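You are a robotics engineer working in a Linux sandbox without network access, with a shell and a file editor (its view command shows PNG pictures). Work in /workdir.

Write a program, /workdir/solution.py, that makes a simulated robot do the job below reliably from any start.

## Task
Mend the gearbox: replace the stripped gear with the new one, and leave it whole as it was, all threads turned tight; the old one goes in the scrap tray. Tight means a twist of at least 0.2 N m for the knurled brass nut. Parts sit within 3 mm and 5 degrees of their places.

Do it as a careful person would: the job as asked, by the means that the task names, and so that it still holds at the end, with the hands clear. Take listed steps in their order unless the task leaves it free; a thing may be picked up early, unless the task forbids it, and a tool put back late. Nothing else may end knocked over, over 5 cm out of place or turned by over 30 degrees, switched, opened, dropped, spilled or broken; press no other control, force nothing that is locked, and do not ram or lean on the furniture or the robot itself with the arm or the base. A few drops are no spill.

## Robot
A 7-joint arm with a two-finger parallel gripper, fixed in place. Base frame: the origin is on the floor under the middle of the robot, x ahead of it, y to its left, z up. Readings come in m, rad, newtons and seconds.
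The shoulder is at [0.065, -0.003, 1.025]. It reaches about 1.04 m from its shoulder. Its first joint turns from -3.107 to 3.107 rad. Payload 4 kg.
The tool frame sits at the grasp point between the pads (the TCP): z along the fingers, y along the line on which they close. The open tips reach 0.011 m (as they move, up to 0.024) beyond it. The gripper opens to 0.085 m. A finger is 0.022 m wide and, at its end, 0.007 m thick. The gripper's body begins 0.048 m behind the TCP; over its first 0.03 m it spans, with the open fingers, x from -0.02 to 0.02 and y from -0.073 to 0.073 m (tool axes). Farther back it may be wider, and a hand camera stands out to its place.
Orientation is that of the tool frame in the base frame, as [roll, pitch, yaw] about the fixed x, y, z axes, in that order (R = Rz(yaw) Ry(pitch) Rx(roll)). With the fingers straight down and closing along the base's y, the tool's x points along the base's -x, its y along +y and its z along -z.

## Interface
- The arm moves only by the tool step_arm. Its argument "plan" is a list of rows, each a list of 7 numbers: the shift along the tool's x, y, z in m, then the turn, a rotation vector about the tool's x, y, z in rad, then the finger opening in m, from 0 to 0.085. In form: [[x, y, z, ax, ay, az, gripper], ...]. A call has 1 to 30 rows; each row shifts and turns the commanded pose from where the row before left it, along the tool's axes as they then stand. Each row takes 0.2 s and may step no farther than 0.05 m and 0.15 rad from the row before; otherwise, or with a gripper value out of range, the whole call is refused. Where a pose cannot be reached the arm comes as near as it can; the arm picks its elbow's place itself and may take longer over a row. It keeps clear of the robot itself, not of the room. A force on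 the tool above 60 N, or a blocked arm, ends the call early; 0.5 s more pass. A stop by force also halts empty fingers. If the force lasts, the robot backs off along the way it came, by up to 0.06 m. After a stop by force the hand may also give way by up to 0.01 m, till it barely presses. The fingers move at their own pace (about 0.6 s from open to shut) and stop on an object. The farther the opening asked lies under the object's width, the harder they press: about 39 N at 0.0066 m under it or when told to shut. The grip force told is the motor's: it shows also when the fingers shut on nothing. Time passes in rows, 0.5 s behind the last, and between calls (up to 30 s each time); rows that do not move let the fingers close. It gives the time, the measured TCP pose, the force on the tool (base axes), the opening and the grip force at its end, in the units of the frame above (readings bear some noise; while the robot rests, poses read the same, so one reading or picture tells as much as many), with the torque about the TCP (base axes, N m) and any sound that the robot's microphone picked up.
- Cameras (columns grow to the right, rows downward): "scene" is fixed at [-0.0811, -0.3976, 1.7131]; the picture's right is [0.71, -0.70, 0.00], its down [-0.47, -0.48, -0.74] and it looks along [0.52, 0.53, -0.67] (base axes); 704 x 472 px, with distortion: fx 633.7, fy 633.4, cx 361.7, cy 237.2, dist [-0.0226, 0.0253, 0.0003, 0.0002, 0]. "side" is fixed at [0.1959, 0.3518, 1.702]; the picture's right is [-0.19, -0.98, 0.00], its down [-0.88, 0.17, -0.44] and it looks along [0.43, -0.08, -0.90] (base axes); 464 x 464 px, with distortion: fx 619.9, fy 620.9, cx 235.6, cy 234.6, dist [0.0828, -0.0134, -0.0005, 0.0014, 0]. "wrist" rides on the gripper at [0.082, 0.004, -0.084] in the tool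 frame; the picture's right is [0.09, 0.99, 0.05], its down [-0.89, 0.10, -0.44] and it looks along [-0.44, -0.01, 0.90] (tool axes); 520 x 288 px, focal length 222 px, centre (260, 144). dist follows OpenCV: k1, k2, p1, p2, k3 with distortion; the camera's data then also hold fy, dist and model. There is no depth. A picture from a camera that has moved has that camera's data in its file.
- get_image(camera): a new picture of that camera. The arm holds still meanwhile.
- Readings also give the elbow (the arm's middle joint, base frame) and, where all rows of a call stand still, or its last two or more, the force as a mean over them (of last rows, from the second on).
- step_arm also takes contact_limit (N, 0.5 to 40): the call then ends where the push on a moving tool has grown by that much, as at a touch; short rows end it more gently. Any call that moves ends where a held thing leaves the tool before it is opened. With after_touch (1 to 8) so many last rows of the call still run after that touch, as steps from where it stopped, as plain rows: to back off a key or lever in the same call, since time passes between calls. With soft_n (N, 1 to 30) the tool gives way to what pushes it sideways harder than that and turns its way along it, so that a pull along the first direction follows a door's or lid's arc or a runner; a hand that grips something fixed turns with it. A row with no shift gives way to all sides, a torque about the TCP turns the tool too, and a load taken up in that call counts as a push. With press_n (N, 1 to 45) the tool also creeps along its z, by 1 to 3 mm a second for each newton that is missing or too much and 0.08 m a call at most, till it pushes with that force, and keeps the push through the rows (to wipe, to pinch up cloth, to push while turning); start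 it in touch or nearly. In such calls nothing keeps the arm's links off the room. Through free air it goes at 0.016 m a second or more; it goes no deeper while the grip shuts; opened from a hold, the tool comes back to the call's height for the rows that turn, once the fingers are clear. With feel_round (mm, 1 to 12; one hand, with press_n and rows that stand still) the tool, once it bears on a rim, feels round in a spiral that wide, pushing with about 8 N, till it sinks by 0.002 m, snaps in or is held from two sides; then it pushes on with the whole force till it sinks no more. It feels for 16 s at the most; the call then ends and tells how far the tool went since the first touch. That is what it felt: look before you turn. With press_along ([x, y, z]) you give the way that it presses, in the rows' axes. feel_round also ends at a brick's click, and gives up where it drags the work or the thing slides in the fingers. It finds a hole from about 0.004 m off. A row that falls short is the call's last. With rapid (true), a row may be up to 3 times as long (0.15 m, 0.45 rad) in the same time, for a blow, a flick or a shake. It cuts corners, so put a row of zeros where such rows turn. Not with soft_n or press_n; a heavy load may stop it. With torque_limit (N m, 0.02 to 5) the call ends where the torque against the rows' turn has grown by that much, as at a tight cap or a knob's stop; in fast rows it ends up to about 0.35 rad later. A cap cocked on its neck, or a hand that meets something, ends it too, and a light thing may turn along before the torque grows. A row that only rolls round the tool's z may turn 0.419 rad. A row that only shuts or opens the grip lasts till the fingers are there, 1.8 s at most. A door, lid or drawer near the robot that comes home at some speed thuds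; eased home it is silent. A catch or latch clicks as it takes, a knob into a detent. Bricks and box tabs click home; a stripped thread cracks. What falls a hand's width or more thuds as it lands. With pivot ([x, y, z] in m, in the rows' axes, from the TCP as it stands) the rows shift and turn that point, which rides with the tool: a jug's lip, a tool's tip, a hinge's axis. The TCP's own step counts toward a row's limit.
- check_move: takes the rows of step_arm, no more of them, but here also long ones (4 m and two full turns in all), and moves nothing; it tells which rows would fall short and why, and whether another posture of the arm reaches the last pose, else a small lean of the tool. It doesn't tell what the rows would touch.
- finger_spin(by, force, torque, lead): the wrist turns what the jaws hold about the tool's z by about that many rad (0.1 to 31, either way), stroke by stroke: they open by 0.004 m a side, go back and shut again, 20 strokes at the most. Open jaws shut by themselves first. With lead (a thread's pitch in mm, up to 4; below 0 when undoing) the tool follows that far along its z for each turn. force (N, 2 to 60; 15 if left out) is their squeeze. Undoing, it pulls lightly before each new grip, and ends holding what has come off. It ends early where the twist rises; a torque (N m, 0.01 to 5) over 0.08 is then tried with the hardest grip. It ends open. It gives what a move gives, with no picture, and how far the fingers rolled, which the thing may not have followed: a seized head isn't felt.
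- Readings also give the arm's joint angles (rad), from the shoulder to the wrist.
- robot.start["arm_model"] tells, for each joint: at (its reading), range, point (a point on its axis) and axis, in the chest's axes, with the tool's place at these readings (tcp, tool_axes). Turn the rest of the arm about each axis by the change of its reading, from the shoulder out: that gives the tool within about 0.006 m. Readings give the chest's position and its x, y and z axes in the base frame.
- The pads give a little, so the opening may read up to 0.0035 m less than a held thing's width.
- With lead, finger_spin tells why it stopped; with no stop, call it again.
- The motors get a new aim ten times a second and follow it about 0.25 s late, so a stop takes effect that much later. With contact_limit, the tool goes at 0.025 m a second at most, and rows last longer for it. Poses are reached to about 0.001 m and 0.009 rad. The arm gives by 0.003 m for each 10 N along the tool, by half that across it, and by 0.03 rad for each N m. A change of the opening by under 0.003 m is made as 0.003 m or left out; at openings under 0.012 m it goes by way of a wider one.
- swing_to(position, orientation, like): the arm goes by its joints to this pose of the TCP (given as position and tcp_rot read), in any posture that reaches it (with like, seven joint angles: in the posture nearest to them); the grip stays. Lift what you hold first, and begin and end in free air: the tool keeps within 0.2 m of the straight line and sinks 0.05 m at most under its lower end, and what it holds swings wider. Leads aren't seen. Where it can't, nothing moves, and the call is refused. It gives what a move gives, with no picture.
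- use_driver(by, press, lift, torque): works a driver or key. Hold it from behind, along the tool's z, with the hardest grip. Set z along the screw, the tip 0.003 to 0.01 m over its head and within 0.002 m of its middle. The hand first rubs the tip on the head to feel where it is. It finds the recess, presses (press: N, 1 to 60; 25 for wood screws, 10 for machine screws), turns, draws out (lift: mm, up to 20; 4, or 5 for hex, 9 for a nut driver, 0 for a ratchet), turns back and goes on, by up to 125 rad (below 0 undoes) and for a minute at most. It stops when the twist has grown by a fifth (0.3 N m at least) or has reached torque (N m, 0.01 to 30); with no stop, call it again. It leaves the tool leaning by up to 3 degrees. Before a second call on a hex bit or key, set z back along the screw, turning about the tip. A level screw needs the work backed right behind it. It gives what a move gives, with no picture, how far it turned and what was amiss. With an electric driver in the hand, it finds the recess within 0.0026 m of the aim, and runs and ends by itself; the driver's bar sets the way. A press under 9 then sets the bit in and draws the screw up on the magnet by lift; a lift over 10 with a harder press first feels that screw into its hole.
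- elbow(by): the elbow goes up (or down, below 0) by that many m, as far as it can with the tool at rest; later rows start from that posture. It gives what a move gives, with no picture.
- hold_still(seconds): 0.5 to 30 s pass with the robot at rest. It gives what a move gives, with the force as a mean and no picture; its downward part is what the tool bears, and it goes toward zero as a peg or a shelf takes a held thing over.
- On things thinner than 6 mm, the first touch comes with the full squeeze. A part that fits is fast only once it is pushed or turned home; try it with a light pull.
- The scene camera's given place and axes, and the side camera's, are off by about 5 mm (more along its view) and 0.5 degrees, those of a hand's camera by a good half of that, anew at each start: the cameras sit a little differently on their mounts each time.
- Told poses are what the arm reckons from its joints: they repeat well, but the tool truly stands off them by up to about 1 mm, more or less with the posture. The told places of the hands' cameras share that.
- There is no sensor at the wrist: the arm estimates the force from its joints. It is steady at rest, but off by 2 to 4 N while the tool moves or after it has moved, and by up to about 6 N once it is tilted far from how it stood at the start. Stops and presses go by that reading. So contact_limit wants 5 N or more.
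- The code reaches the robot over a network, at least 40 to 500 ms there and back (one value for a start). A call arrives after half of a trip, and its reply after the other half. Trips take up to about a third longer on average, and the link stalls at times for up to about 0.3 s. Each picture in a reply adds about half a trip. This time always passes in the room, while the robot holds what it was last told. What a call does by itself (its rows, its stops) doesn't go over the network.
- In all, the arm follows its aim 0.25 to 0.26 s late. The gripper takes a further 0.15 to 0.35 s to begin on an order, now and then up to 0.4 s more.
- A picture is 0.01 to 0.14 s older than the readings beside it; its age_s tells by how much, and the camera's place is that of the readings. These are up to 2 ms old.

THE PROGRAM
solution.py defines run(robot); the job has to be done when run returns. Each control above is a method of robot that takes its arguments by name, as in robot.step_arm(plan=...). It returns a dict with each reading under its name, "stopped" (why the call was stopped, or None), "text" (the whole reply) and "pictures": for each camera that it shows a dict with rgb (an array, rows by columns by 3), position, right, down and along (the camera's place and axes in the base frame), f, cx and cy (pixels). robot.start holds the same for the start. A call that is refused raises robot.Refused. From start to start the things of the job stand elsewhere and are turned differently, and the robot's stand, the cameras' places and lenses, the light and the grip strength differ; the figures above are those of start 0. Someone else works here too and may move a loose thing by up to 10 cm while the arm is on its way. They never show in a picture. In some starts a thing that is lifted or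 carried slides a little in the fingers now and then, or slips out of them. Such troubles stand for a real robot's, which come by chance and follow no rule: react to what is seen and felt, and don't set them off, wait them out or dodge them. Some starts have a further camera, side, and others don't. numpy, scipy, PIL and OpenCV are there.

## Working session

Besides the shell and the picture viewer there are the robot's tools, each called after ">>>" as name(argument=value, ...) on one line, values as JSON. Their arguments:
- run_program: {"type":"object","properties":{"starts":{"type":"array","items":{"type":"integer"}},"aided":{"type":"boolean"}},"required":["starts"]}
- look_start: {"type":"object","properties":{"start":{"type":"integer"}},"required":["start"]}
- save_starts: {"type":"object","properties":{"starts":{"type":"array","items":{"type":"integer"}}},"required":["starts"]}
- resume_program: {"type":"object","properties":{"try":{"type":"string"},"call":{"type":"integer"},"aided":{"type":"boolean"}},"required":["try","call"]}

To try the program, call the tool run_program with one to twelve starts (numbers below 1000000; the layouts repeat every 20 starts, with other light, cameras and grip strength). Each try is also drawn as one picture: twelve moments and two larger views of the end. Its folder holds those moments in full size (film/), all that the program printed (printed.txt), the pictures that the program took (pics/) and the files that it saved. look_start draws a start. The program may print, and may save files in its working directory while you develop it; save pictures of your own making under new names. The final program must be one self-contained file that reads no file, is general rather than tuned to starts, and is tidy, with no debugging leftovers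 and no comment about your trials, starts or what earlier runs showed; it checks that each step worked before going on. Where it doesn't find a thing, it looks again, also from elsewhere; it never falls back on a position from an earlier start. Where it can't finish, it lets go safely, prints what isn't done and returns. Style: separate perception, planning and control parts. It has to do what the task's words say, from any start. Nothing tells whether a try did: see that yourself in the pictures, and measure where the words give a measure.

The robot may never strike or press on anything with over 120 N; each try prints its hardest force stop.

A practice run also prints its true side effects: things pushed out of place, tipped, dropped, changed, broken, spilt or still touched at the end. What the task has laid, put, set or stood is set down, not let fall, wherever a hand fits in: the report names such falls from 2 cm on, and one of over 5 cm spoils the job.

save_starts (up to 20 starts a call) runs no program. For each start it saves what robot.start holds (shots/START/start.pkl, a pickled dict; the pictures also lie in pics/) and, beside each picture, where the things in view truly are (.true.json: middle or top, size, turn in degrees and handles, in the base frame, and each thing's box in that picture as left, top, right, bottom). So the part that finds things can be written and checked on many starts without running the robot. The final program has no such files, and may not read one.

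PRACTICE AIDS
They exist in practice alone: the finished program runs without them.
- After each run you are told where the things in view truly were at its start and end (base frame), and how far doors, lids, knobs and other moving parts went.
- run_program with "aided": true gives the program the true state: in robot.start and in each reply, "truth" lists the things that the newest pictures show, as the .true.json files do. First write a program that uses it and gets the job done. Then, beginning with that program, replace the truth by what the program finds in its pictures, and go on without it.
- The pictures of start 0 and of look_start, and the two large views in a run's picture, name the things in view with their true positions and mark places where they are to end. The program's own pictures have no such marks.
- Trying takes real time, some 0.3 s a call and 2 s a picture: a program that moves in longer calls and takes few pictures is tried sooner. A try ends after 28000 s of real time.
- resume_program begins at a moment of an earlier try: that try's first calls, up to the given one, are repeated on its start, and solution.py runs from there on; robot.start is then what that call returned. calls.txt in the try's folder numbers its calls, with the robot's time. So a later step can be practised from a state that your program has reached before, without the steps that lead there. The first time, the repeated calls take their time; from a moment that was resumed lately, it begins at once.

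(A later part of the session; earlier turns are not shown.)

```bash
cd /workdir; cat dev/src/30_planning.py; cat dev/src/24_bench.py
```

```text
# ======================================================================================
# Planning: what the arm reaches, and where the hand fits
# ======================================================================================

def filled(block, counts):
    """Points spread through a block of 2 x 2 x 2 corners."""
    shares = [np.linspace([1, 0], [0, 1], count) for count in counts]
    return np.einsum("ai,bj,ck,ijkx->abcx", *shares, block).reshape(-1, 3)


@lru_cache(maxsize=64)
def finger_points(opening):
    return np.vstack([filled(block, (3, 4, 5)) for block in finger_blocks(opening)])


def wrist_points(camera):
    """Points on the wrist and on all that stands out from it, in the tool's frame."""
    wrist = [raised(circle(0.046, 16), z) for z in np.arange(-0.36, -0.07, 0.02)]
    sides = np.linspace(-0.022, 0.022, 4)
    fittings = [camera.to_world(grid(sides, sides, [-0.03, 0.004])),
                grid([0.07, 0.095], 2 * sides, [-0.19, -0.15]), grid([-0.068], sides, [-0.15, -0.11])]
    return np.vstack(wrist + [points.reshape(-1, 3) for points in fittings])


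class Linkage:
    """The arm's kinematics, and the bounds within which the hand stays."""
    HAND_LENGTH, ARM_LENGTH = 0.31, 0.722  # from the wrist to the TCP, and to the shoulder at most
    MOST_ROLL = 2.7

    def __init__(self, start, camera):
        model = start["arm_model"]
        chest = Frame(np.array(start["chest position"], float), np.array(start["chest axes"]).T)
        self.rest, self.limits = np.array(model["at"]), np.array(model["range"])
        self.points, self.axes = chest.to_world(model["point"]), model["axis"] @ chest.axes.T
        self.tool = pose_in(start)
        self.shoulder = at_height(self.points[0], self.points[1, 2])
        self.wrist = wrist_points(camera)
        self.gearbox = None  # once it is found, it tells where the wall is

    def hand(self, opening):
        return np.vstack([finger_points(opening), self.wrist])

    def azimuth(self, point):
        return bearing(point - self.shoulder)

    def yaw_and_lean(self, pose):
        """A pose's attitude, with the yaw counted as the wrist would roll to it."""
        lean = arc(-UP, pose.axes[:, 2])
        unrolled = self.azimuth(pose.origin) - np.pi
        return unrolled + wrap(bearing(turn(-lean) @ -pose.axes[:, 0]) - unrolled), lean

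    def between(self, start, end, step, roll):
        """Poses along the straight way to an end, at most a step and a roll apart."""
        (yaw0, lean0), (yaw1, lean1) = self.yaw_and_lean(start), self.yaw_and_lean(end)
        count = 1 + int(max(np.linalg.norm(end.origin - start.origin) / step,
                            (abs(yaw1 - yaw0) + np.linalg.norm(lean1 - lean0)) / roll))
        way = np.linspace([*start.origin, yaw0, *lean0], [*end.origin, yaw1, *lean1], count + 1)
        return [Frame(row[:3], attitude(row[3], row[4:])) for row in way[1:]]

    def overstep(self, pose):
        """By how much the hand would come too near to the wall."""
        if self.gearbox is None:
            return 0.0
        points = self.gearbox.to_local(pose.to_world(self.hand(0.04)))
        return max(WALL_SIDE_LIMIT - points[:, 0].min() * self.gearbox.scale, 0.0)

    def pulled_in(self, pose):
        """A pose, drawn back from the wall, and towards the robot if the arm is too short for it."""
        if self.gearbox is not None:
            pose = pose.shifted(self.overstep(pose) * self.gearbox.axes[:, 0])
        wrist = pose.to_world([0, 0, -self.HAND_LENGTH]) - self.shoulder
        excess = np.hypot(*wrist[:2]) - np.sqrt(max(self.ARM_LENGTH ** 2 - wrist[2] ** 2, 0.01))
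        return pose.shifted(-max(excess, 0) * unit(at_height(wrist, 0)))

    def _forward(self, joints):
        link, points, axes = Frame(np.zeros(3)), [], []
        for point, axis, angle in zip(self.points, self.axes, joints - self.rest):
            points.append(link.to_world(point))
            axes.append(link.axes @ axis)
            link = link.carrying(Frame(point - turn(axis * angle) @ point, turn(axis * angle)))
        tool = link.carrying(self.tool)
        return tool, np.hstack([np.cross(axes, tool.origin - points), axes]).T

    def posture(self, pose):
        """Joint angles that reach a pose with the elbow up, or None."""
        azimuth = self.azimuth(pose.origin)
        roll = np.pi - azimuth + self.yaw_and_lean(pose)[0]
        joints = np.array([azimuth, 0.8, 0.0, 1.2, 0.0, 1.15, roll])
        for _ in range(60):
            tool, slopes = self._forward(joints)
            miss = np.concatenate([pose.origin - tool.origin, turn_between(tool.axes, pose.axes)])
            if np.abs(miss).max() < 5e-4:
                inside = np.all((joints > self.limits[:, 0] + 0.05) & (joints < self.limits[:, 1] - 0.05))
                return joints if inside and abs(roll) < self.MOST_ROLL else None
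            slopes[:, 2] = 0
            joints = joints + np.clip(np.linalg.solve(slopes.T @ slopes + 1e-4 * np.eye(7),
                                                      slopes.T @ miss), -0.3, 0.3)
        return None


class Room:
    """Height maps of the bench with one part taken out, each grown sideways by a margin."""
    KNOWN_MARGINS, OTHER_MARGINS = (0.002, 0.005, 0.010), (0.004, 0.016)

    def __init__(self, bench, without=None):
        self.cells = bench.cells
        self.known = self._grown(bench.known_heights(without), self.KNOWN_MARGINS)
        self.other = self._grown(bench.other_heights(), self.OTHER_MARGINS)

    @staticmethod
    def _grown(heights, margins):
        return [cv2.dilate(heights, disc(round(margin / Bench.CELL))) for margin in margins]

    def depth(self, points, heights):
        """How far points would have to rise to get out of a map."""
        return float((heights[self.cells(points)] - points[:, 2]).max())

    def crowding(self, points):
        """A cost that grows with the number of points close to anything."""
        cells = self.cells(points)
        counts = [np.sum(heights[cells] > points[:, 2]) for heights in self.known[1:] + self.other]
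        return float(np.sqrt(counts) @ [0.4, 0.1, 0.4, 0.1])


@dataclass(frozen=True)
class Grasp:
    """A part between the pads."""
    part: Part
    place: Frame  # in the tool's frame
    width: float

    @property
    def loose(self):
        return min(self.width + 0.014, WIDE_OPEN)

    @property
    def tight(self):
        return max(self.width - 0.009, 0.0)

    @property
    def slant(self):
        """The angle between the part's axis and the fingers."""
        return np.pi - self.place.tilt

    @property
    def least_tilt(self):
        """How near to upright the hand can set the part down, leaning as far as it may."""
        x, y, _ = self.place.axes[:, 2]
        most = MOST_SIDE_LEAN if abs(y) > abs(x) else MOST_BACK_LEAN if x > 0 else MOST_CAMERA_LEAN
        return max(self.slant - most - 0.01, 0.0)

    @property
    def points(self):
        return self.place.to_world(np.vstack([self.part.shape.edges[:, 0], self.part.shape.corners]))

    def pose_for(self, place):
        """The tool's pose at which the part is at a place."""
        return place.carrying(self.place.inverse)

    def touching_down(self, axes):
        """The tool's pose that has the part so turned over the origin, with nothing below z = 0."""
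        pose = self.pose_for(Frame(np.zeros(3), axes))
        lowest = pose.to_world(np.vstack([self.points, finger_points(self.width)]))[:, 2].min()
        return pose.shifted(-lowest * UP)


# The tool may lean far with the camera up, but little towards the camera or a finger.
MOST_BACK_LEAN, MOST_CAMERA_LEAN, MOST_SIDE_LEAN = np.radians([60, 30, 36])
FINGER_GAP = 0.0015  # between the fingertips and whatever is under them


class Planner:
    """Chooses the tool's poses for looking, grasping, setting down and travelling."""

    def __init__(self, linkage, camera):
        self.linkage, self.camera = linkage, camera

    def viewpoint(self, target, height, yaw, right=0.0, down=-0.15):
        """The pose at a height from which a target shows at given slopes from the camera's axis.

        The camera is turned away from the wall if there is no room for it at the given yaw.
        """
        for axes in (attitude(yaw), attitude(yaw - np.pi / 2)):
            camera = Frame(np.zeros(3), axes).carrying(self.camera)
            ray = camera.axes @ [right, down, 1]
            eye = target - ray * (target[2] - height - camera.origin[2]) / ray[2]
            pose = Frame(eye - camera.origin, axes)
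            if self.linkage.overstep(pose) < 0.015:
                break
        return self.linkage.pulled_in(pose)

    def clear_height(self, room, poses, opening, grasp=None):
        """The lowest height of the TCP at which the hand and its load clear everything."""
        points = self.linkage.hand(opening)
        if grasp is not None:
            points = np.vstack([points, grasp.points])
        return max(pose.origin[2] + gap + room.depth(pose.to_world(points), heights)
                   for pose in poses
                   for heights, gap in ((room.known[-1], 0.010), (room.other[-1], 0.015)))

    def _cheapest(self, room, options, handy_yaw):
        """Of (cost, pose, grasp) options, the pose and grasp that suit best, or None for both."""
        options = [(cost + self._effort(pose, handy_yaw), pose, grasp) for cost, pose, grasp in options]
        best_cost, best = np.inf, (None, None)
        for cost, pose, grasp in sorted(options, key=lambda option: option[0]):
            if cost >= best_cost:
                break
            above = pose.shifted(0.04 * UP)
            if apart(self.linkage.pulled_in(above).origin, above.origin) > 0:
                continue
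            points = pose.to_world(self.linkage.hand(grasp.loose))
            cost += room.crowding(points)
            if (cost < best_cost and room.depth(points, room.known[0]) < 0.001
                    and self.linkage.posture(pose) is not None):
                best_cost, best = cost, (pose, grasp)
        return best

    def _effort(self, pose, handy_yaw):
        """A cost for leaning the hand, and for rolling it away from a yaw."""
        yaw, lean = self.linkage.yaw_and_lean(pose)
        return 0.25 * abs(yaw - handy_yaw) + np.linalg.norm(lean)

    def work_yaw(self, gearbox):
        """The tool's yaw along the gearbox, taken from the end that rolls the wrist least."""
        sideways = self.linkage.azimuth(gearbox.origin) - 2.0
        return sideways + wrap(gearbox.yaw - sideways, np.pi)

    def _grasp_attitudes(self, place, hold, bench):
        if hold.closing is None:
            axis = place.axes[:, 2]
            level = np.cross(UP, axis) if abs(axis[2]) < 0.97 else bench.gearbox.axes[:, 1]
            first = unit(level - axis * (level @ axis))
            closings = [turn(angle * axis) @ first for angle in np.arange(24) * np.pi / 12]
        else:
            closings = [place.axes[:, hold.closing], -place.axes[:, hold.closing]]
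        for closing in closings:
            if abs(closing[2]) <= np.sin(MOST_SIDE_LEAN):
                down = unit(closing * closing[2] - UP)
                for pitch in np.radians([-30, -20, -10, 0, 10, 20, 30, 45, 60]):
                    yield turn(pitch * closing) @ np.column_stack([np.cross(closing, down), closing, down])

    def grasp(self, bench, room, part):
        """The pose and grasp with which to take a part from where it lies."""
        place, options = bench.places[part], []
        for hold in part.holds:
            width = hold.width * place.scale
            tip, fingers = tip_reach(width), finger_points(width)
            across = np.eye(3)[1 if hold.closing == 2 else 2]
            touch = place.to_world(hold.height * UP + np.linspace(-0.0045, 0.0045, 19)[:, None] * across)
            for axes in self._grasp_attitudes(place, hold, bench):
                # A leaning pad takes the part with its lower corner.
                downhill = np.clip(-1.5 * axes[2, 0], -1, 1)
                on_pad = [0.007 * downhill, 0, tip - 0.007 + 0.0025 * abs(downhill)]
                pose = Frame(touch.mean(axis=0) - axes @ on_pad, axes)
                points = pose.to_world(fingers)
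                into_part = (hold.floor - place.to_local(points)[:, 2].min()) * place.scale
                if into_part > 0 and place.tilt > 1:
                    continue
                pose = pose.shifted(max(0, FINGER_GAP + max(into_part, room.depth(points, room.known[0]))) * UP)
                x, _, z = pose.to_local(touch).T
                overlap = np.mean((np.abs(x) < PAD_HALF_WIDTH) & (z < tip))
                if overlap > 0.35:
                    grasp = Grasp(part, place.within(pose), width)
                    cost = 2 * (1 - overlap) + 10 * width + grasp.slant + 8 * grasp.least_tilt
                    options.append((cost, pose, grasp))
        return self._cheapest(room, options, self.work_yaw(bench.gearbox))

    def _uprights(self, bench, grasp):
        """A held part's attitudes that are as upright as its grasp allows, all the way round."""
        for yaw in bench.gearbox.yaw + np.arange(12) * np.pi / 6:
            hanging = attitude(yaw) @ grasp.place.axes
            righting = unit(arc(hanging[:, 2], UP)) * (grasp.slant - grasp.least_tilt)
            yield turn(righting) @ hanging

    def parking(self, bench, room, grasp, handy_yaw):
        """The pose that lays a held part on bare mat near the gearbox, or None."""
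        free = bench.bare_mat() & (room.known[0] < bench.table + 0.001)
        leeway = ndimage.distance_transform_edt(free) * bench.CELL
        steps = np.arange(-0.26, 0.26, 0.02)
        offsets = grid(steps, steps, [0]).reshape(-1, 3)
        spots = offsets @ bench.gearbox.axes.T + at_height(bench.gearbox.origin, bench.table)
        out = np.linalg.norm((spots - self.linkage.shoulder)[:, :2], axis=1)
        awkwardness = (3 * np.linalg.norm(offsets, axis=1) + 10 * np.maximum(out - 0.6, 0)
                       + 15 * np.maximum(WALL_SIDE_LIMIT + 0.19 - offsets[:, 0], 0))
        options = []
        for axes in self._uprights(bench, grasp):
            outline = spots[:, None] + grasp.part.shape.edges[::3, 0] @ axes.T
            margin = leeway[bench.cells(outline)].min(axis=1)
            costs = awkwardness + 20 * np.maximum(0.07 - margin, 0)
            pose = grasp.touching_down(axes)
            options += [(costs[k], pose.shifted(spots[k]), grasp)
                        for k in np.argsort(costs + 100 * (margin < 0.012))[:40] if margin[k] >= 0.012]
        return self._cheapest(room, options, handy_yaw)[0]

    def scrapping(self, bench, room, grasp, handy_yaw):
        """The pose that lays a held gear in the tray, aslant if the tray is far out, or None."""
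        floor = bench.places[TRAY].to_world([0, 0, TRAY_FLOOR])
        outward = heading(self.linkage.azimuth(floor))
        options = []
        for yaw, lean in product(np.arange(12) * np.pi / 6, (0, 0.1, 0.2, 0.3, 0.42)):
            axes = attitude(bench.gearbox.yaw + yaw, lean * np.cross(outward, UP))
            pose = grasp.touching_down(axes @ grasp.place.axes)
            options += [(2 * lean + 20 * inward, pose.shifted(floor - inward * outward), grasp)
                        for inward in (0, 0.01)]
        return self._cheapest(room, options, handy_yaw)[0]

    def seating(self, bench, room, grasp):
        """The pose at which a held part is at its seat, or None."""
        seat = seat_of(grasp.part, bench.gearbox)
        options = [(0, grasp.pose_for(replace(seat, axes=turn(yaw * UP) @ seat.axes)), grasp)
                   for yaw in np.arange(0, 2 * np.pi - 0.01, grasp.part.period or np.pi / 12)]
        return self._cheapest(room, options, self.work_yaw(bench.gearbox))[0]
# ======================================================================================
# Perception: the wrist camera, and what is known of the bench
# ======================================================================================

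def pose_in(reply):
    return Frame(np.array(reply["position"], float),
                 Rotation.from_euler("xyz", reply["tcp_rot"]).as_matrix())


class WristCamera:
    """Takes pictures in which the hand is left out."""

    def __init__(self, robot):
        self.robot = robot
        self.mount, self.balance = np.zeros(6), np.ones(3)
        first = Picture(robot.start["pictures"]["wrist"], self.mount, self.balance)
        self.on_tool = first.told.within(pose_in(robot.start))

    def tool_in(self, picture):
        """The tool's pose when a picture was taken."""
        return picture.told.carrying(self.on_tool.inverse)

    def picture(self, opening):
        data = self.robot.get_image(camera="wrist")["pictures"]["wrist"]
        picture = Picture(data, self.mount, self.balance)
        for block in finger_blocks(opening):
            picture.hide(self.tool_in(picture).to_world(block.reshape(-1, 3)))
        return picture


def disc(radius):
    return cv2.getStructuringElement(cv2.MORPH_ELLIPSE, (2 * radius + 1,) * 2)


def bare_patches(picture):
    """The wide, smooth areas of a picture: nothing stands between them and the camera."""
    fine, coarse = (cv2.GaussianBlur(picture.rgb, (0, 0), sigma) for sigma in (0.9, 2.0))
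    detail = np.linalg.norm(fine - coarse, axis=2)
    rough = detail > 0.015 * picture.light + 2.5 * np.percentile(detail, 40)
    marks = ndimage.label(rough, np.ones((3, 3)))[0]
    rough &= np.bincount(marks.ravel())[marks] >= 8
    smooth = 1 - cv2.morphologyEx(rough.astype(np.uint8), cv2.MORPH_CLOSE, disc(4))
    return ndimage.binary_propagation(cv2.erode(smooth, disc(11), borderValue=0) > 0, mask=smooth > 0)


class Bench:
    """The gearbox, the places of the loose parts, and the space that other things take up."""
    SPAN, CELL, VOXEL, LAYER, TALLEST = 1.2, 0.002, 0.008, 0.01, 0.29

    def __init__(self, gearbox):
        self.gearbox = gearbox
        self.table = gearbox.to_world([0, 0, TABLE_LEVEL])[2]
        self.places = {part: seat_of(part, gearbox) for part in (NUT, BRIDGE, OLD_GEAR)}
        self.corner = gearbox.origin[:2] - self.SPAN / 2
        self.size = round(self.SPAN / self.CELL)
        steps = np.arange(self.VOXEL / 2, self.SPAN, self.VOXEL)
        self.voxels = grid(self.corner[0] + steps, self.corner[1] + steps,
                           self.table + np.arange(0, self.TALLEST, self.LAYER))
        # How often each voxel was seen against something unknown, something known, or bare ground.
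        self.votes = np.zeros((3, *self.voxels.shape[:3]), np.int16)

    def rise_over_seat(self, part):
        return self.places[part].origin[2] - seat_of(part, self.gearbox).origin[2]

    def entry_height(self, part):
        """How far above its seat a part is when its foot meets the stud's tip."""
        return (STUD_TIP - part.seat[2] - part.shape.corners[:, 2].min()) * self.gearbox.scale

    def may_be_on_stud(self, part):
        return part is not TRAY and part in self.places and not self.is_aside(part)

    def is_on_stud(self, part):
        off = self.places[part].within(seat_of(part, self.gearbox))
        return np.hypot(*off.origin[:2]) < 0.004 and off.tilt < 0.5

    def is_seated(self, part):
        off = self.places[part].within(seat_of(part, self.gearbox))
        square = part is not BRIDGE or max(off.tilt, abs(off.yaw)) < 0.08
        return self.is_on_stud(part) and square and abs(off.origin[2]) < 0.0025

    def is_aside(self, part):
        """Whether a part lies clear of the gearbox's works."""
        x, y, z = self.gearbox.to_local(self.places[part].to_world(part.shape.edges[:, 0])).T
        return not np.any((np.abs(x) < 0.08) & (np.abs(y) < 0.04) & (z > PLATE_LEVEL))

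    def is_parked(self, part):
        """Whether a part lies on the bench by itself."""
        under = self.cells(self.places[part].to_world(part.shape.edges[:, 0]))
        return self.known_heights(part)[under].max() < self.table + 0.001

    def is_in_tray(self, part):
        x, y, z = self.places[TRAY].to_local(self.places[part].origin)
        return max(abs(x), abs(y)) < 0.028 and z < 0.02

    def update(self, part, place, pictures):
        """Take in a part's new place, and whatever else the same pictures show to have changed."""
        self.places[part] = place
        if part is not TRAY and self.is_seated(part):
            self.places[part] = seat_of(part, self.gearbox)
        for other, known in self.places.items():
            views = showing(pictures, known)
            if (other is not part and len(views) > 1 and self.is_aside(other)
                    and rating(other, views, refined(other, views, known)) < LIKELY):
                score, moved = best_match(other, views, known.origin, 0.18, self, tumbled=False)
                self.places[other] = moved if score > CERTAIN else known
        for picture in pictures:
            self.note(picture)

    def solids(self, without=None):
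        """The corners of each convex piece of the known things."""
        bodies = [(part.shape, place) for part, place in self.places.items() if part is not without]
        return [place.to_world(hull) for shape, place in bodies + [(HOUSING, self.gearbox)]
                for hull in shape.hulls]

    def note(self, picture):
        known = np.zeros(picture.usable.shape, np.uint8)
        for corners in self.solids():
            pixels = picture.project(corners)
            if np.abs(pixels).max() < 2000:
                cv2.fillConvexPoly(known, cv2.convexHull(pixels.astype(np.int32)), 1)
        kinds = np.where(cv2.dilate(known, disc(8)), 2, 1 + 2 * bare_patches(picture))
        behind = sample((kinds * picture.usable).astype(np.uint8), picture.project(self.voxels),
                        cv2.INTER_NEAREST)
        self.votes += [behind == kind for kind in (1, 2, 3)]

    def note_obstacle(self, part, place):
        """Remember that a part met something on its way down to the bench."""
        x, y, z = np.moveaxis(place.to_local(self.voxels), -1, 0)
        self.votes[0][(np.abs(x) < part.half[0]) & (np.abs(y) < 0.02) & (z < 0)] = 1000

    def cells(self, points):
        """The indices of the maps' cells under some points."""
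        found = np.clip((points[..., :2] - self.corner) // self.CELL, 0, self.size - 1).astype(int)
        return found[..., 0], found[..., 1]

    def _as_cells(self, columns):
        return cv2.resize(columns.astype(np.float32), (self.size,) * 2, interpolation=cv2.INTER_NEAREST)

    def known_heights(self, without):
        heights = np.full((self.size,) * 2, self.table, np.float32)
        for corners in sorted(self.solids(without), key=lambda solid: solid[:, 2].max()):
            outline = cv2.convexHull(np.column_stack(self.cells(corners)[::-1]).astype(np.int32))
            cv2.fillConvexPoly(heights, outline, float(corners[:, 2].max()))
        return heights

    def other_heights(self):
        """How high the space reaches that the pictures have not shown to be empty."""
        views = self.votes.sum(axis=0)
        taken = np.where(views == 0, 0.15, np.where(self.votes[0] > 0.75 * views, 1.0, -2.5))
        columns = np.pad(taken, ((0, 0), (0, 0), (1, 0))).cumsum(axis=2).argmax(axis=2)
        return self._as_cells(self.table + self.LAYER * ndimage.median_filter(columns, 3))

    def bare_mat(self):
        """The cells of the one stretch of bare mat on which the gearbox stands."""
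        unknown, _, bare = self.votes[..., 0]
        patches = ndimage.label(ndimage.binary_opening(bare > unknown))[0]
        near = np.linalg.norm(self.voxels[:, :, 0] - self.gearbox.origin, axis=2) < 0.17
        return self._as_cells(patches == 1 + np.bincount(patches[near], minlength=2)[1:].argmax()) > 0
```

```bash
cd /workdir; cat dev/src/10_geometry.py dev/src/12_parts.py dev/src/20_pictures.py
```

```text
"""Mend the gearbox: swap its stripped middle gear for the new one and close it up again.

The file has five parts: geometry, perception, planning, control and the job itself.
Lengths are in metres, angles in radians and places in the robot's base frame.
"""
from contextlib import suppress
from copy import copy
from dataclasses import dataclass, field, replace
from functools import lru_cache
from itertools import product

import cv2
import numpy as np
from scipy import ndimage
from scipy.spatial.transform import Rotation

# ======================================================================================
# Geometry: frames, and the shapes of the parts at unit scale
# ======================================================================================

UP = np.array([0.0, 0.0, 1.0])


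def turn(rotation_vector):
    return cv2.Rodrigues(np.asarray(rotation_vector, float))[0]


def turn_between(start, end):
    """The rotation vector that takes one set of axes to another."""
    return Rotation.from_matrix(end @ start.T).as_rotvec()


def wrap(angle, period=2 * np.pi):
    return (angle + period / 2) % period - period / 2


def unit(vector):
    return vector / np.maximum(np.linalg.norm(vector, axis=-1, keepdims=True), 1e-12)


def heading(angle):
    return np.array([np.cos(angle), np.sin(angle), 0.0])


def bearing(vector):
    return float(np.arctan2(vector[1], vector[0]))


def at_height(point, z):
    return np.array([point[0], point[1], z])


def apart(a, b):
    """Distance between two points as seen from above."""
    return float(np.hypot(a[0] - b[0], a[1] - b[1]))


def arc(start, end):
    """The shortest rotation vector that takes one direction to another."""
    axis = np.cross(start, end)
    return unit(axis) * np.arctan2(np.linalg.norm(axis), start @ end)


def circle(radius, count=32, centre=(0.0, 0.0)):
    angles = np.arange(count) * 2 * np.pi / count
    return np.column_stack([np.cos(angles), np.sin(angles)]) * radius + centre


def oblong(x0, x1, half_width):
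    return np.array([[x0, -half_width], [x1, -half_width], [x1, half_width], [x0, half_width]])


def rounded_square(half_side, radius):
    corner = circle(radius, 8) @ turn(np.pi / 8 * UP)[:2, :2]
    return corner + np.sign(corner) * (half_side - corner.max())


def raised(flat, z):
    return np.column_stack([flat, np.full(len(flat), z)])


def grid(*steps):
    return np.stack(np.meshgrid(*steps, indexing="ij"), axis=-1)


@dataclass(frozen=True)
class Frame:
    """The place, attitude and scale of a thing."""
    origin: np.ndarray
    axes: np.ndarray = field(default_factory=lambda: np.eye(3))
    scale: float = 1.0

    def to_world(self, points):
        return self.scale * np.asarray(points, float) @ self.axes.T + self.origin

    def to_local(self, points):
        return (np.asarray(points, float) - self.origin) @ self.axes / self.scale

    def nudged(self, change):
        """Shifted by change[:3] and turned about its origin by change[3:6]."""
        return Frame(self.origin + change[:3], turn(change[3:6]) @ self.axes, self.scale)

    def shifted(self, by):
        return replace(self, origin=self.origin + by)

    def raised_to(self, z):
        return replace(self, origin=at_height(self.origin, max(z, self.origin[2])))

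    def carrying(self, local):
        """Where a frame that is given in this one stands."""
        return Frame(self.origin + self.axes @ local.origin, self.axes @ local.axes, local.scale)

    def within(self, outer):
        """This frame as it is seen from another one."""
        return Frame((self.origin - outer.origin) @ outer.axes, outer.axes.T @ self.axes, self.scale)

    @property
    def inverse(self):
        return Frame(np.zeros(3)).within(self)

    @property
    def yaw(self):
        return bearing(self.axes[:, 0])

    @property
    def tilt(self):
        return float(np.arccos(np.clip(self.axes[2, 2], -1, 1)))


class Shape:
    """A body of upright convex prisms, kept as points along its edges."""

    def __init__(self, spacing=0.003):
        self.spacing = spacing
        self.edges = np.zeros((0, 4, 3))  # point, tangent and the normals of the two faces
        self.rounded = np.zeros(0, bool)  # such an edge shows only as an outline
        self.solids = []  # each prism's planes
        self.hulls = []  # each prism's corners

    @property
    def corners(self):
        return np.vstack(self.hulls)

    def _edge(self, start, end, face_a, face_b, rounded=False):
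        count = max(1, round(np.linalg.norm(end - start) / self.spacing))
        rows = [[start + (end - start) * (k + 0.5) / count, unit(end - start), face_a, face_b]
                for k in range(count)]
        self.edges = np.concatenate([self.edges, rows])
        self.rounded = np.concatenate([self.rounded, [rounded] * count])

    def prism(self, outline, z0, z1, foot=True, top=True):
        low, high = raised(outline, z0), raised(outline, z1)
        walls = unit(np.cross(np.roll(low, -1, axis=0) - low, UP))
        for k, wall in enumerate(walls):
            following = (k + 1) % len(walls)
            if top:
                self._edge(high[k], high[following], UP, wall)
                self._edge(low[k], high[k], walls[k - 1], wall, rounded=True)
            if foot:
                self._edge(low[k], low[following], -UP, wall)
        offsets = np.concatenate([np.sum(walls * low, axis=1), [z1, -z0]])
        self.solids.append((np.vstack([walls, UP, -UP]), offsets - 1e-4))
        self.hulls.append(np.vstack([low, high]))
        return self

    def marking(self, outline, z, facing=1):
        """A closed line in a level face, such as the mouth of a bore."""
        points = raised(outline, z)
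        for start, end in zip(points, np.roll(points, -1, axis=0)):
            self._edge(start, end, facing * UP, facing * UP)
        return self

    def seen_from(self, eye):
        """Points and tangents of the edges that show from a place in the body's frame."""
        rays = eye - self.edges[:, 0]
        facing = np.einsum("nk,nfk->nf", unit(rays), self.edges[:, 2:])
        shown = np.where(self.rounded, facing[:, 0] * facing[:, 1] < 0, facing.max(axis=1) > 0.12)
        points, tangents, rays = self.edges[shown, 0], self.edges[shown, 1], rays[shown]
        clear = np.ones(len(points), bool)
        for normals, offsets in self.solids:
            rate = rays @ normals.T + 1e-12
            reach = (offsets - points @ normals.T) / rate
            enters = np.where(rate < 0, reach, 0).max(axis=1)
            clear &= enters >= np.where(rate > 0, reach, 1).min(axis=1)
        return points[clear], tangents[clear]


@dataclass(frozen=True)
class Hold:
    """A place on a part's z axis where the pads can take it."""
    height: float
    width: float
    closing: int = None  # the part's axis along which the fingers close; None for any diameter
    floor: float = -np.inf  # the fingers have to stay above this height on the part


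@dataclass(frozen=True, eq=False)
class Part:
    """A loose thing. Its frame sits in the middle of its main body."""
    name: str
    shape: Shape
    half: tuple  # half the main body's length, width and height
    hue: float  # from 0 for red to 1 for yellow; None for white
    period: float = 0.0  # the turn after which it looks the same; 0 if it is round
    holds: tuple = ()
    seat: tuple = None  # its place in the gearbox's frame


TEETH = 24  # a gear's x axis runs through a gap between two of them
GEAR_ROOT = circle(0.0214, 36)
GEAR_SHAPE = (Shape().prism(GEAR_ROOT, -0.0044, 0.0044, foot=False, top=False)
              .marking(GEAR_ROOT, 0.0044).marking(GEAR_ROOT, -0.0044, -1)
              .prism(circle(0.0095, 16), 0.0044, 0.0153, foot=False)
              .marking(circle(0.005, 20), 0.0153).marking(circle(0.005, 20), -0.0044, -1))
GEAR_HOLDS = (Hold(0.010, 0.019, floor=0.0044), Hold(0.0, 0.048))
NUT_SHAPE = (Shape().prism(circle(0.01225), -0.0046, 0.0046)
             .prism(circle(0.006, 16), -0.0098, -0.0046, top=False)
             .marking(circle(0.0031, 16), 0.0046).marking(circle(0.0031, 16), -0.0098, -1))
BRIDGE_SHAPE = Shape(0.004).prism(oblong(-0.061, 0.061, 0.0105), -0.005, 0.005)
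for hole, face in product((-0.0505, 0.0076, 0.0505), (1, -1)):
    BRIDGE_SHAPE.marking(circle(0.0034, 12, (hole, 0)), 0.005 * face, face)
TRAY_FLOOR = -0.007
TRAY_SHAPE = (Shape(0.005).marking(rounded_square(0.048, 0.011), 0.011)
              .marking(rounded_square(0.0445, 0.008), 0.011)
              .prism(oblong(-0.046, 0.046, 0.046), -0.011, TRAY_FLOOR, foot=False, top=False))
for quarter in range(4):
    TRAY_SHAPE.prism(oblong(0.044, 0.048, 0.046) @ turn(quarter * np.pi / 2 * UP)[:2, :2],
                     -0.011, 0.011, foot=False, top=False)

NEW_GEAR = Part("new gear", GEAR_SHAPE, (0.0245, 0.0245, 0.0044), hue=None, period=2 * np.pi / TEETH,
                holds=GEAR_HOLDS, seat=(0, 0, -0.0262))
OLD_GEAR = replace(NEW_GEAR, name="stripped gear", hue=0.66, period=0.0)
NUT = Part("brass nut", NUT_SHAPE, (0.0125, 0.0125, 0.0046), hue=0.66,
           holds=(Hold(0.0, 0.0245),), seat=(0, 0, 0.0098))
BRIDGE = Part("bearing bridge", BRIDGE_SHAPE, (0.061, 0.0105, 0.005), hue=0.41, period=2 * np.pi,
              holds=(Hold(0.0, 0.021, closing=1), Hold(0.0, 0.010, closing=2)),
              seat=(-0.0076, 0, -0.005))
TRAY = Part("scrap tray", TRAY_SHAPE, (0.048, 0.048, 0.011), hue=0.04, period=np.pi / 2)

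# The gearbox's frame sits on the stud, level with the bridge's top; x points to the output gear.
TABLE_LEVEL, PLATE_LEVEL, THREAD_TOP, STUD_TIP = -0.0623, -0.0322, 0.006, 0.012
WALL_SIDE_LIMIT = -0.285  # the hand stays within this x: a wall stands at that end of the bench
PLATE_OUTLINE = oblong(-0.0713, 0.0771, 0.0387)
PLATE = Shape().marking(PLATE_OUTLINE, PLATE_LEVEL)
CLOSED_GEARBOX = (Shape(0.007).marking(PLATE_OUTLINE, PLATE_LEVEL)
                  .prism(oblong(-0.0686, 0.0534, 0.0105), -0.010, 0)
                  .prism(circle(0.01225), 0.0058, 0.015)
                  .marking(circle(0.0034, 10, (0.0429, 0)), 0)
                  .marking(circle(0.0034, 10, (-0.0581, 0)), 0))
HOUSING = (Shape(1).prism(PLATE_OUTLINE, TABLE_LEVEL, PLATE_LEVEL)
           .prism(oblong(-0.090, 0.096, 0.012), TABLE_LEVEL, -0.054)  # lugs
           .prism(oblong(-0.047, -0.024, 0.044) + (0, 0.044), TABLE_LEVEL, -0.034)  # motor
           .prism(circle(0.014, 12, (-0.0351, 0)), PLATE_LEVEL, -0.022)  # pinion
           .prism(circle(0.021, 12, (0.0429, 0)), PLATE_LEVEL, -0.022)  # output gear
           .prism(circle(0.009, 12, (0.0429, 0)), PLATE_LEVEL, -0.011)
           .prism(circle(0.004, 8, (0.0429, 0)), PLATE_LEVEL, 0)  # posts
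           .prism(circle(0.005, 8, (-0.0581, 0)), PLATE_LEVEL, 0)
           .prism(circle(0.004, 8), PLATE_LEVEL, STUD_TIP))

FINGERS_DOWN = np.diag([-1.0, 1.0, -1.0])
WIDE_OPEN = 0.085
PAD_HALF_WIDTH = 0.011


def attitude(yaw, lean=(0, 0, 0)):
    """The tool's axes: fingers down, turned by yaw and then leant by a rotation vector."""
    return turn(lean) @ turn(yaw * UP) @ FINGERS_DOWN


def tip_reach(opening):
    """How far the fingertips stand beyond the TCP."""
    return 0.0241 - 0.0131 * (max(opening, 0) / WIDE_OPEN) ** 2.4


def finger_blocks(opening):
    """The fingers and their links in the tool's frame, as blocks of 2 x 2 x 2 corners."""
    tip, inner = tip_reach(opening), opening / 2
    sections = [(tip, PAD_HALF_WIDTH, inner, inner + 0.007),
                (tip - 0.012, PAD_HALF_WIDTH, inner, inner + 0.009),
                (tip - 0.038, 0.012, inner, inner + 0.018),
                (tip - 0.045, 0.020, inner, inner + 0.031),
                (-0.075, 0.020, 0.005, 0.073)]
    return [np.array([[[(x, side * y, z) for x in (-half, half)] for y in span]
                      for z, half, *span in pair])
            for pair in zip(sections, sections[1:]) for side in (1, -1)]


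# ======================================================================================
# Perception: pictures, and fitting shapes to their edges
# ======================================================================================

def sample(image, pixels, interpolation=cv2.INTER_LINEAR):
    """Image values at an array of (column, row) places."""
    flat = np.clip(pixels, -5, 5000).reshape(-1, 2).astype(np.float32)
    padded = np.pad(flat, ((0, -len(flat) % 1024 or 1024), (0, 0))).reshape(-1, 1024, 2)
    values = cv2.remap(image, padded, None, interpolation, borderMode=cv2.BORDER_REPLICATE)
    values = values.reshape(-1, *image.shape[2:])[:len(flat)]
    return values.reshape(pixels.shape[:-1] + image.shape[2:])


class Picture:
    """A camera frame, with corrections for the camera's mount (in its axes) and colour cast."""

    def __init__(self, data, mount, balance):
        rgb = (np.asarray(data["rgb"])[..., :3] * balance).astype(np.float32)
        self.rgb = cv2.GaussianBlur(rgb, (0, 0), 0.6)
        axes = np.column_stack([data["right"], data["down"], data["along"]])
        self.told = Frame(np.array(data["position"], float), Rotation.from_matrix(axes).as_matrix())
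        self.focal = np.array([data["f"], data.get("fy", data["f"])], float)
        self.centre = np.array([data["cx"], data["cy"]], float) - 0.5
        self.distortion = np.array(data.get("dist", []), float)
        self.usable = np.zeros(self.rgb.shape[:2], np.float32)
        self.usable[2:-2, 2:-2] = 1
        self.remount(mount)

        # Edge direction as a doubled angle, weighted by how plain the edge is.
        across = cv2.Sobel(self.rgb, cv2.CV_32F, 1, 0, scale=1 / 8)
        down = cv2.Sobel(self.rgb, cv2.CV_32F, 0, 1, scale=1 / 8)
        xx, yy, xy = (np.sum(v, axis=2) for v in (across * across, down * down, across * down))
        self.light = cv2.GaussianBlur(self.rgb.mean(axis=2), (0, 0), 2.5)
        self.usual_light = float(np.median(self.light))
        grain = float(np.sqrt(np.percentile(xx + yy, 35)))
        faint = 0.05 * self.light + 1.5 * grain + 0.3
        self.edges = np.dstack([xx - yy, 2 * xy]) / (xx + yy + faint ** 2)[..., None]

    def remount(self, mount):
        self.eye = self.told.to_world(mount[:3])
        self.axes = self.told.axes @ turn(mount[3:])

    def project(self, points):
        local = (points - self.eye) @ self.axes
        flat = local[..., :2] / np.maximum(local[..., 2:], 1e-3)
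        if self.distortion.size >= 5:
            k1, k2, p1, p2, k3 = self.distortion[:5]
            x, y = np.moveaxis(np.clip(flat, -0.9, 0.9), -1, 0)
            r2 = x * x + y * y
            skew = np.stack([2 * p1 * x * y + p2 * (r2 + 2 * x * x),
                             2 * p2 * x * y + p1 * (r2 + 2 * y * y)], axis=-1)
            flat = flat * (1 + r2 * (k1 + r2 * (k2 + r2 * k3)))[..., None] + skew
        return flat * self.focal + self.centre

    def hide(self, points):
        """Leave out the part of the picture that a convex body covers."""
        pixels = np.clip(self.project(points), -3000, 3000).astype(np.int32)
        cv2.fillConvexPoly(self.usable, cv2.convexHull(pixels), 0)

    def shows(self, pixels):
        return sample(self.usable, pixels, cv2.INTER_NEAREST) > 0.5

    def colours(self, points):
        return sample(self.rgb, self.project(points))

    def outline(self, shape, frame):
        """A shape's visible edges: their points in its frame, pixels and pixel normals."""
        points, tangents = shape.seen_from(frame.to_local(self.eye))
        pixels = self.project(frame.to_world(points))
        along = unit(self.project(frame.to_world(points + 1e-4 * tangents)) - pixels)
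        return points, pixels, np.column_stack([along[:, 1], -along[:, 0]])

    def agreement(self, pixels, normals):
        """From -1 to 1: how well the picture's edges run with the given ones."""
        x, y = normals[..., 0], normals[..., 1]
        found = sample(self.edges, pixels)
        return (found[..., 0] * (x * x - y * y) + found[..., 1] * 2 * x * y) * self.shows(pixels)

    def slid(self, pixels, normals, reach):
        """An outline moved as a whole, by up to so many pixels, to where it agrees best."""
        steps = np.arange(-reach, reach + 1)
        tried = pixels + grid(steps, steps).reshape(-1, 1, 2)
        return tried[self.agreement(tried, normals).sum(axis=1).argmax()]

    def nearest_edges(self, pixels, normals, reach):
        """The edge found along each normal within so many pixels, and its weight."""
        offsets = np.arange(-reach - 0.75, reach + 0.8, 0.25)
        lines = pixels[:, None] + offsets[:, None] * normals[:, None]
        beside = (normals[:, ::-1] * [0.7, -0.7])[:, None]
        profile = sum(sample(self.rgb, lines + k * beside, cv2.INTER_CUBIC) for k in (-1, 0, 1)) / 3
        slope = np.linalg.norm(profile[:, 4:] - profile[:, :-4], axis=2)
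        slope = ndimage.gaussian_filter1d(slope, 1.2, axis=1, mode="nearest")
        before, here, after, offsets = slope[:, :-2], slope[:, 1:-1], slope[:, 2:], offsets[3:-3]
        merit = np.sqrt(here) * np.exp(-0.8 * (offsets / reach) ** 2) * (here > np.maximum(before, after))
        best = np.arange(len(pixels)), merit.argmax(axis=1)
        bend = np.maximum(2 * here[best] - before[best] - after[best], 1e-6)
        shift = offsets[best[1]] + 0.125 * np.clip((after[best] - before[best]) / bend, -1, 1)
        found = pixels + shift[:, None] * normals
        return found, np.clip(self.agreement(found, normals), 0, 1) * (merit[best] > 0)


def fit_edges(pictures, arrange, spread, reaches=(3, 2, 2, 1.5), slide=0):
    """Find the numbers at which shapes lie on the pictures' edges.

    arrange(numbers) lists (shape, frame) pairs; spread tells how far from zero each
    number is likely to be. With slide, whole outlines may lie that many pixels off.
    """
    spread = np.asarray(spread, float)
    free = np.flatnonzero(spread)
    numbers = np.zeros(len(spread))
    for reach in reaches:
        matches, weights = [], []
        for index, (shape, frame) in enumerate(arrange(numbers)):
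            for picture in pictures:
                points, pixels, normals = picture.outline(shape, frame)
                pixels = picture.slid(pixels, normals, slide)
                found, weight = picture.nearest_edges(pixels, normals, reach)
                matches.append((picture, index, points, normals, found))
                weights.append(weight)

        def misses(trial):
            frames = [frame for _, frame in arrange(trial)]
            return np.concatenate([
                np.sum((picture.project(frames[index].to_world(points)) - found) * normals, axis=1)
                for picture, index, points, normals, found in matches])

        miss = misses(numbers)
        slopes = np.column_stack([(misses(numbers + 1e-3 * row) - miss) * 1e3
                                  for row in np.diag(spread)[free]])
        step = np.zeros(len(free))
        for _ in range(8):
            weight = np.concatenate(weights) / (1 + ((miss + slopes @ step) / (0.3 * reach)) ** 2)
            normal = slopes.T @ (slopes * weight[:, None]) + np.eye(len(free))
            step = -np.linalg.solve(normal, slopes.T @ (weight * miss) + numbers[free] / spread[free])
        numbers[free] += step * spread[free]
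    return numbers


def edge_score(pictures, shape, frame):
    """From -1 to 1: how much of a shape's outline the pictures bear out."""
    total = count = 0.0
    for picture in pictures:
        _, pixels, normals = picture.outline(shape, frame)
        total += picture.agreement(pixels, normals).sum()
        count += max(picture.shows(pixels).sum(), 0.7 * len(pixels))
    return total / max(count, 1)
```

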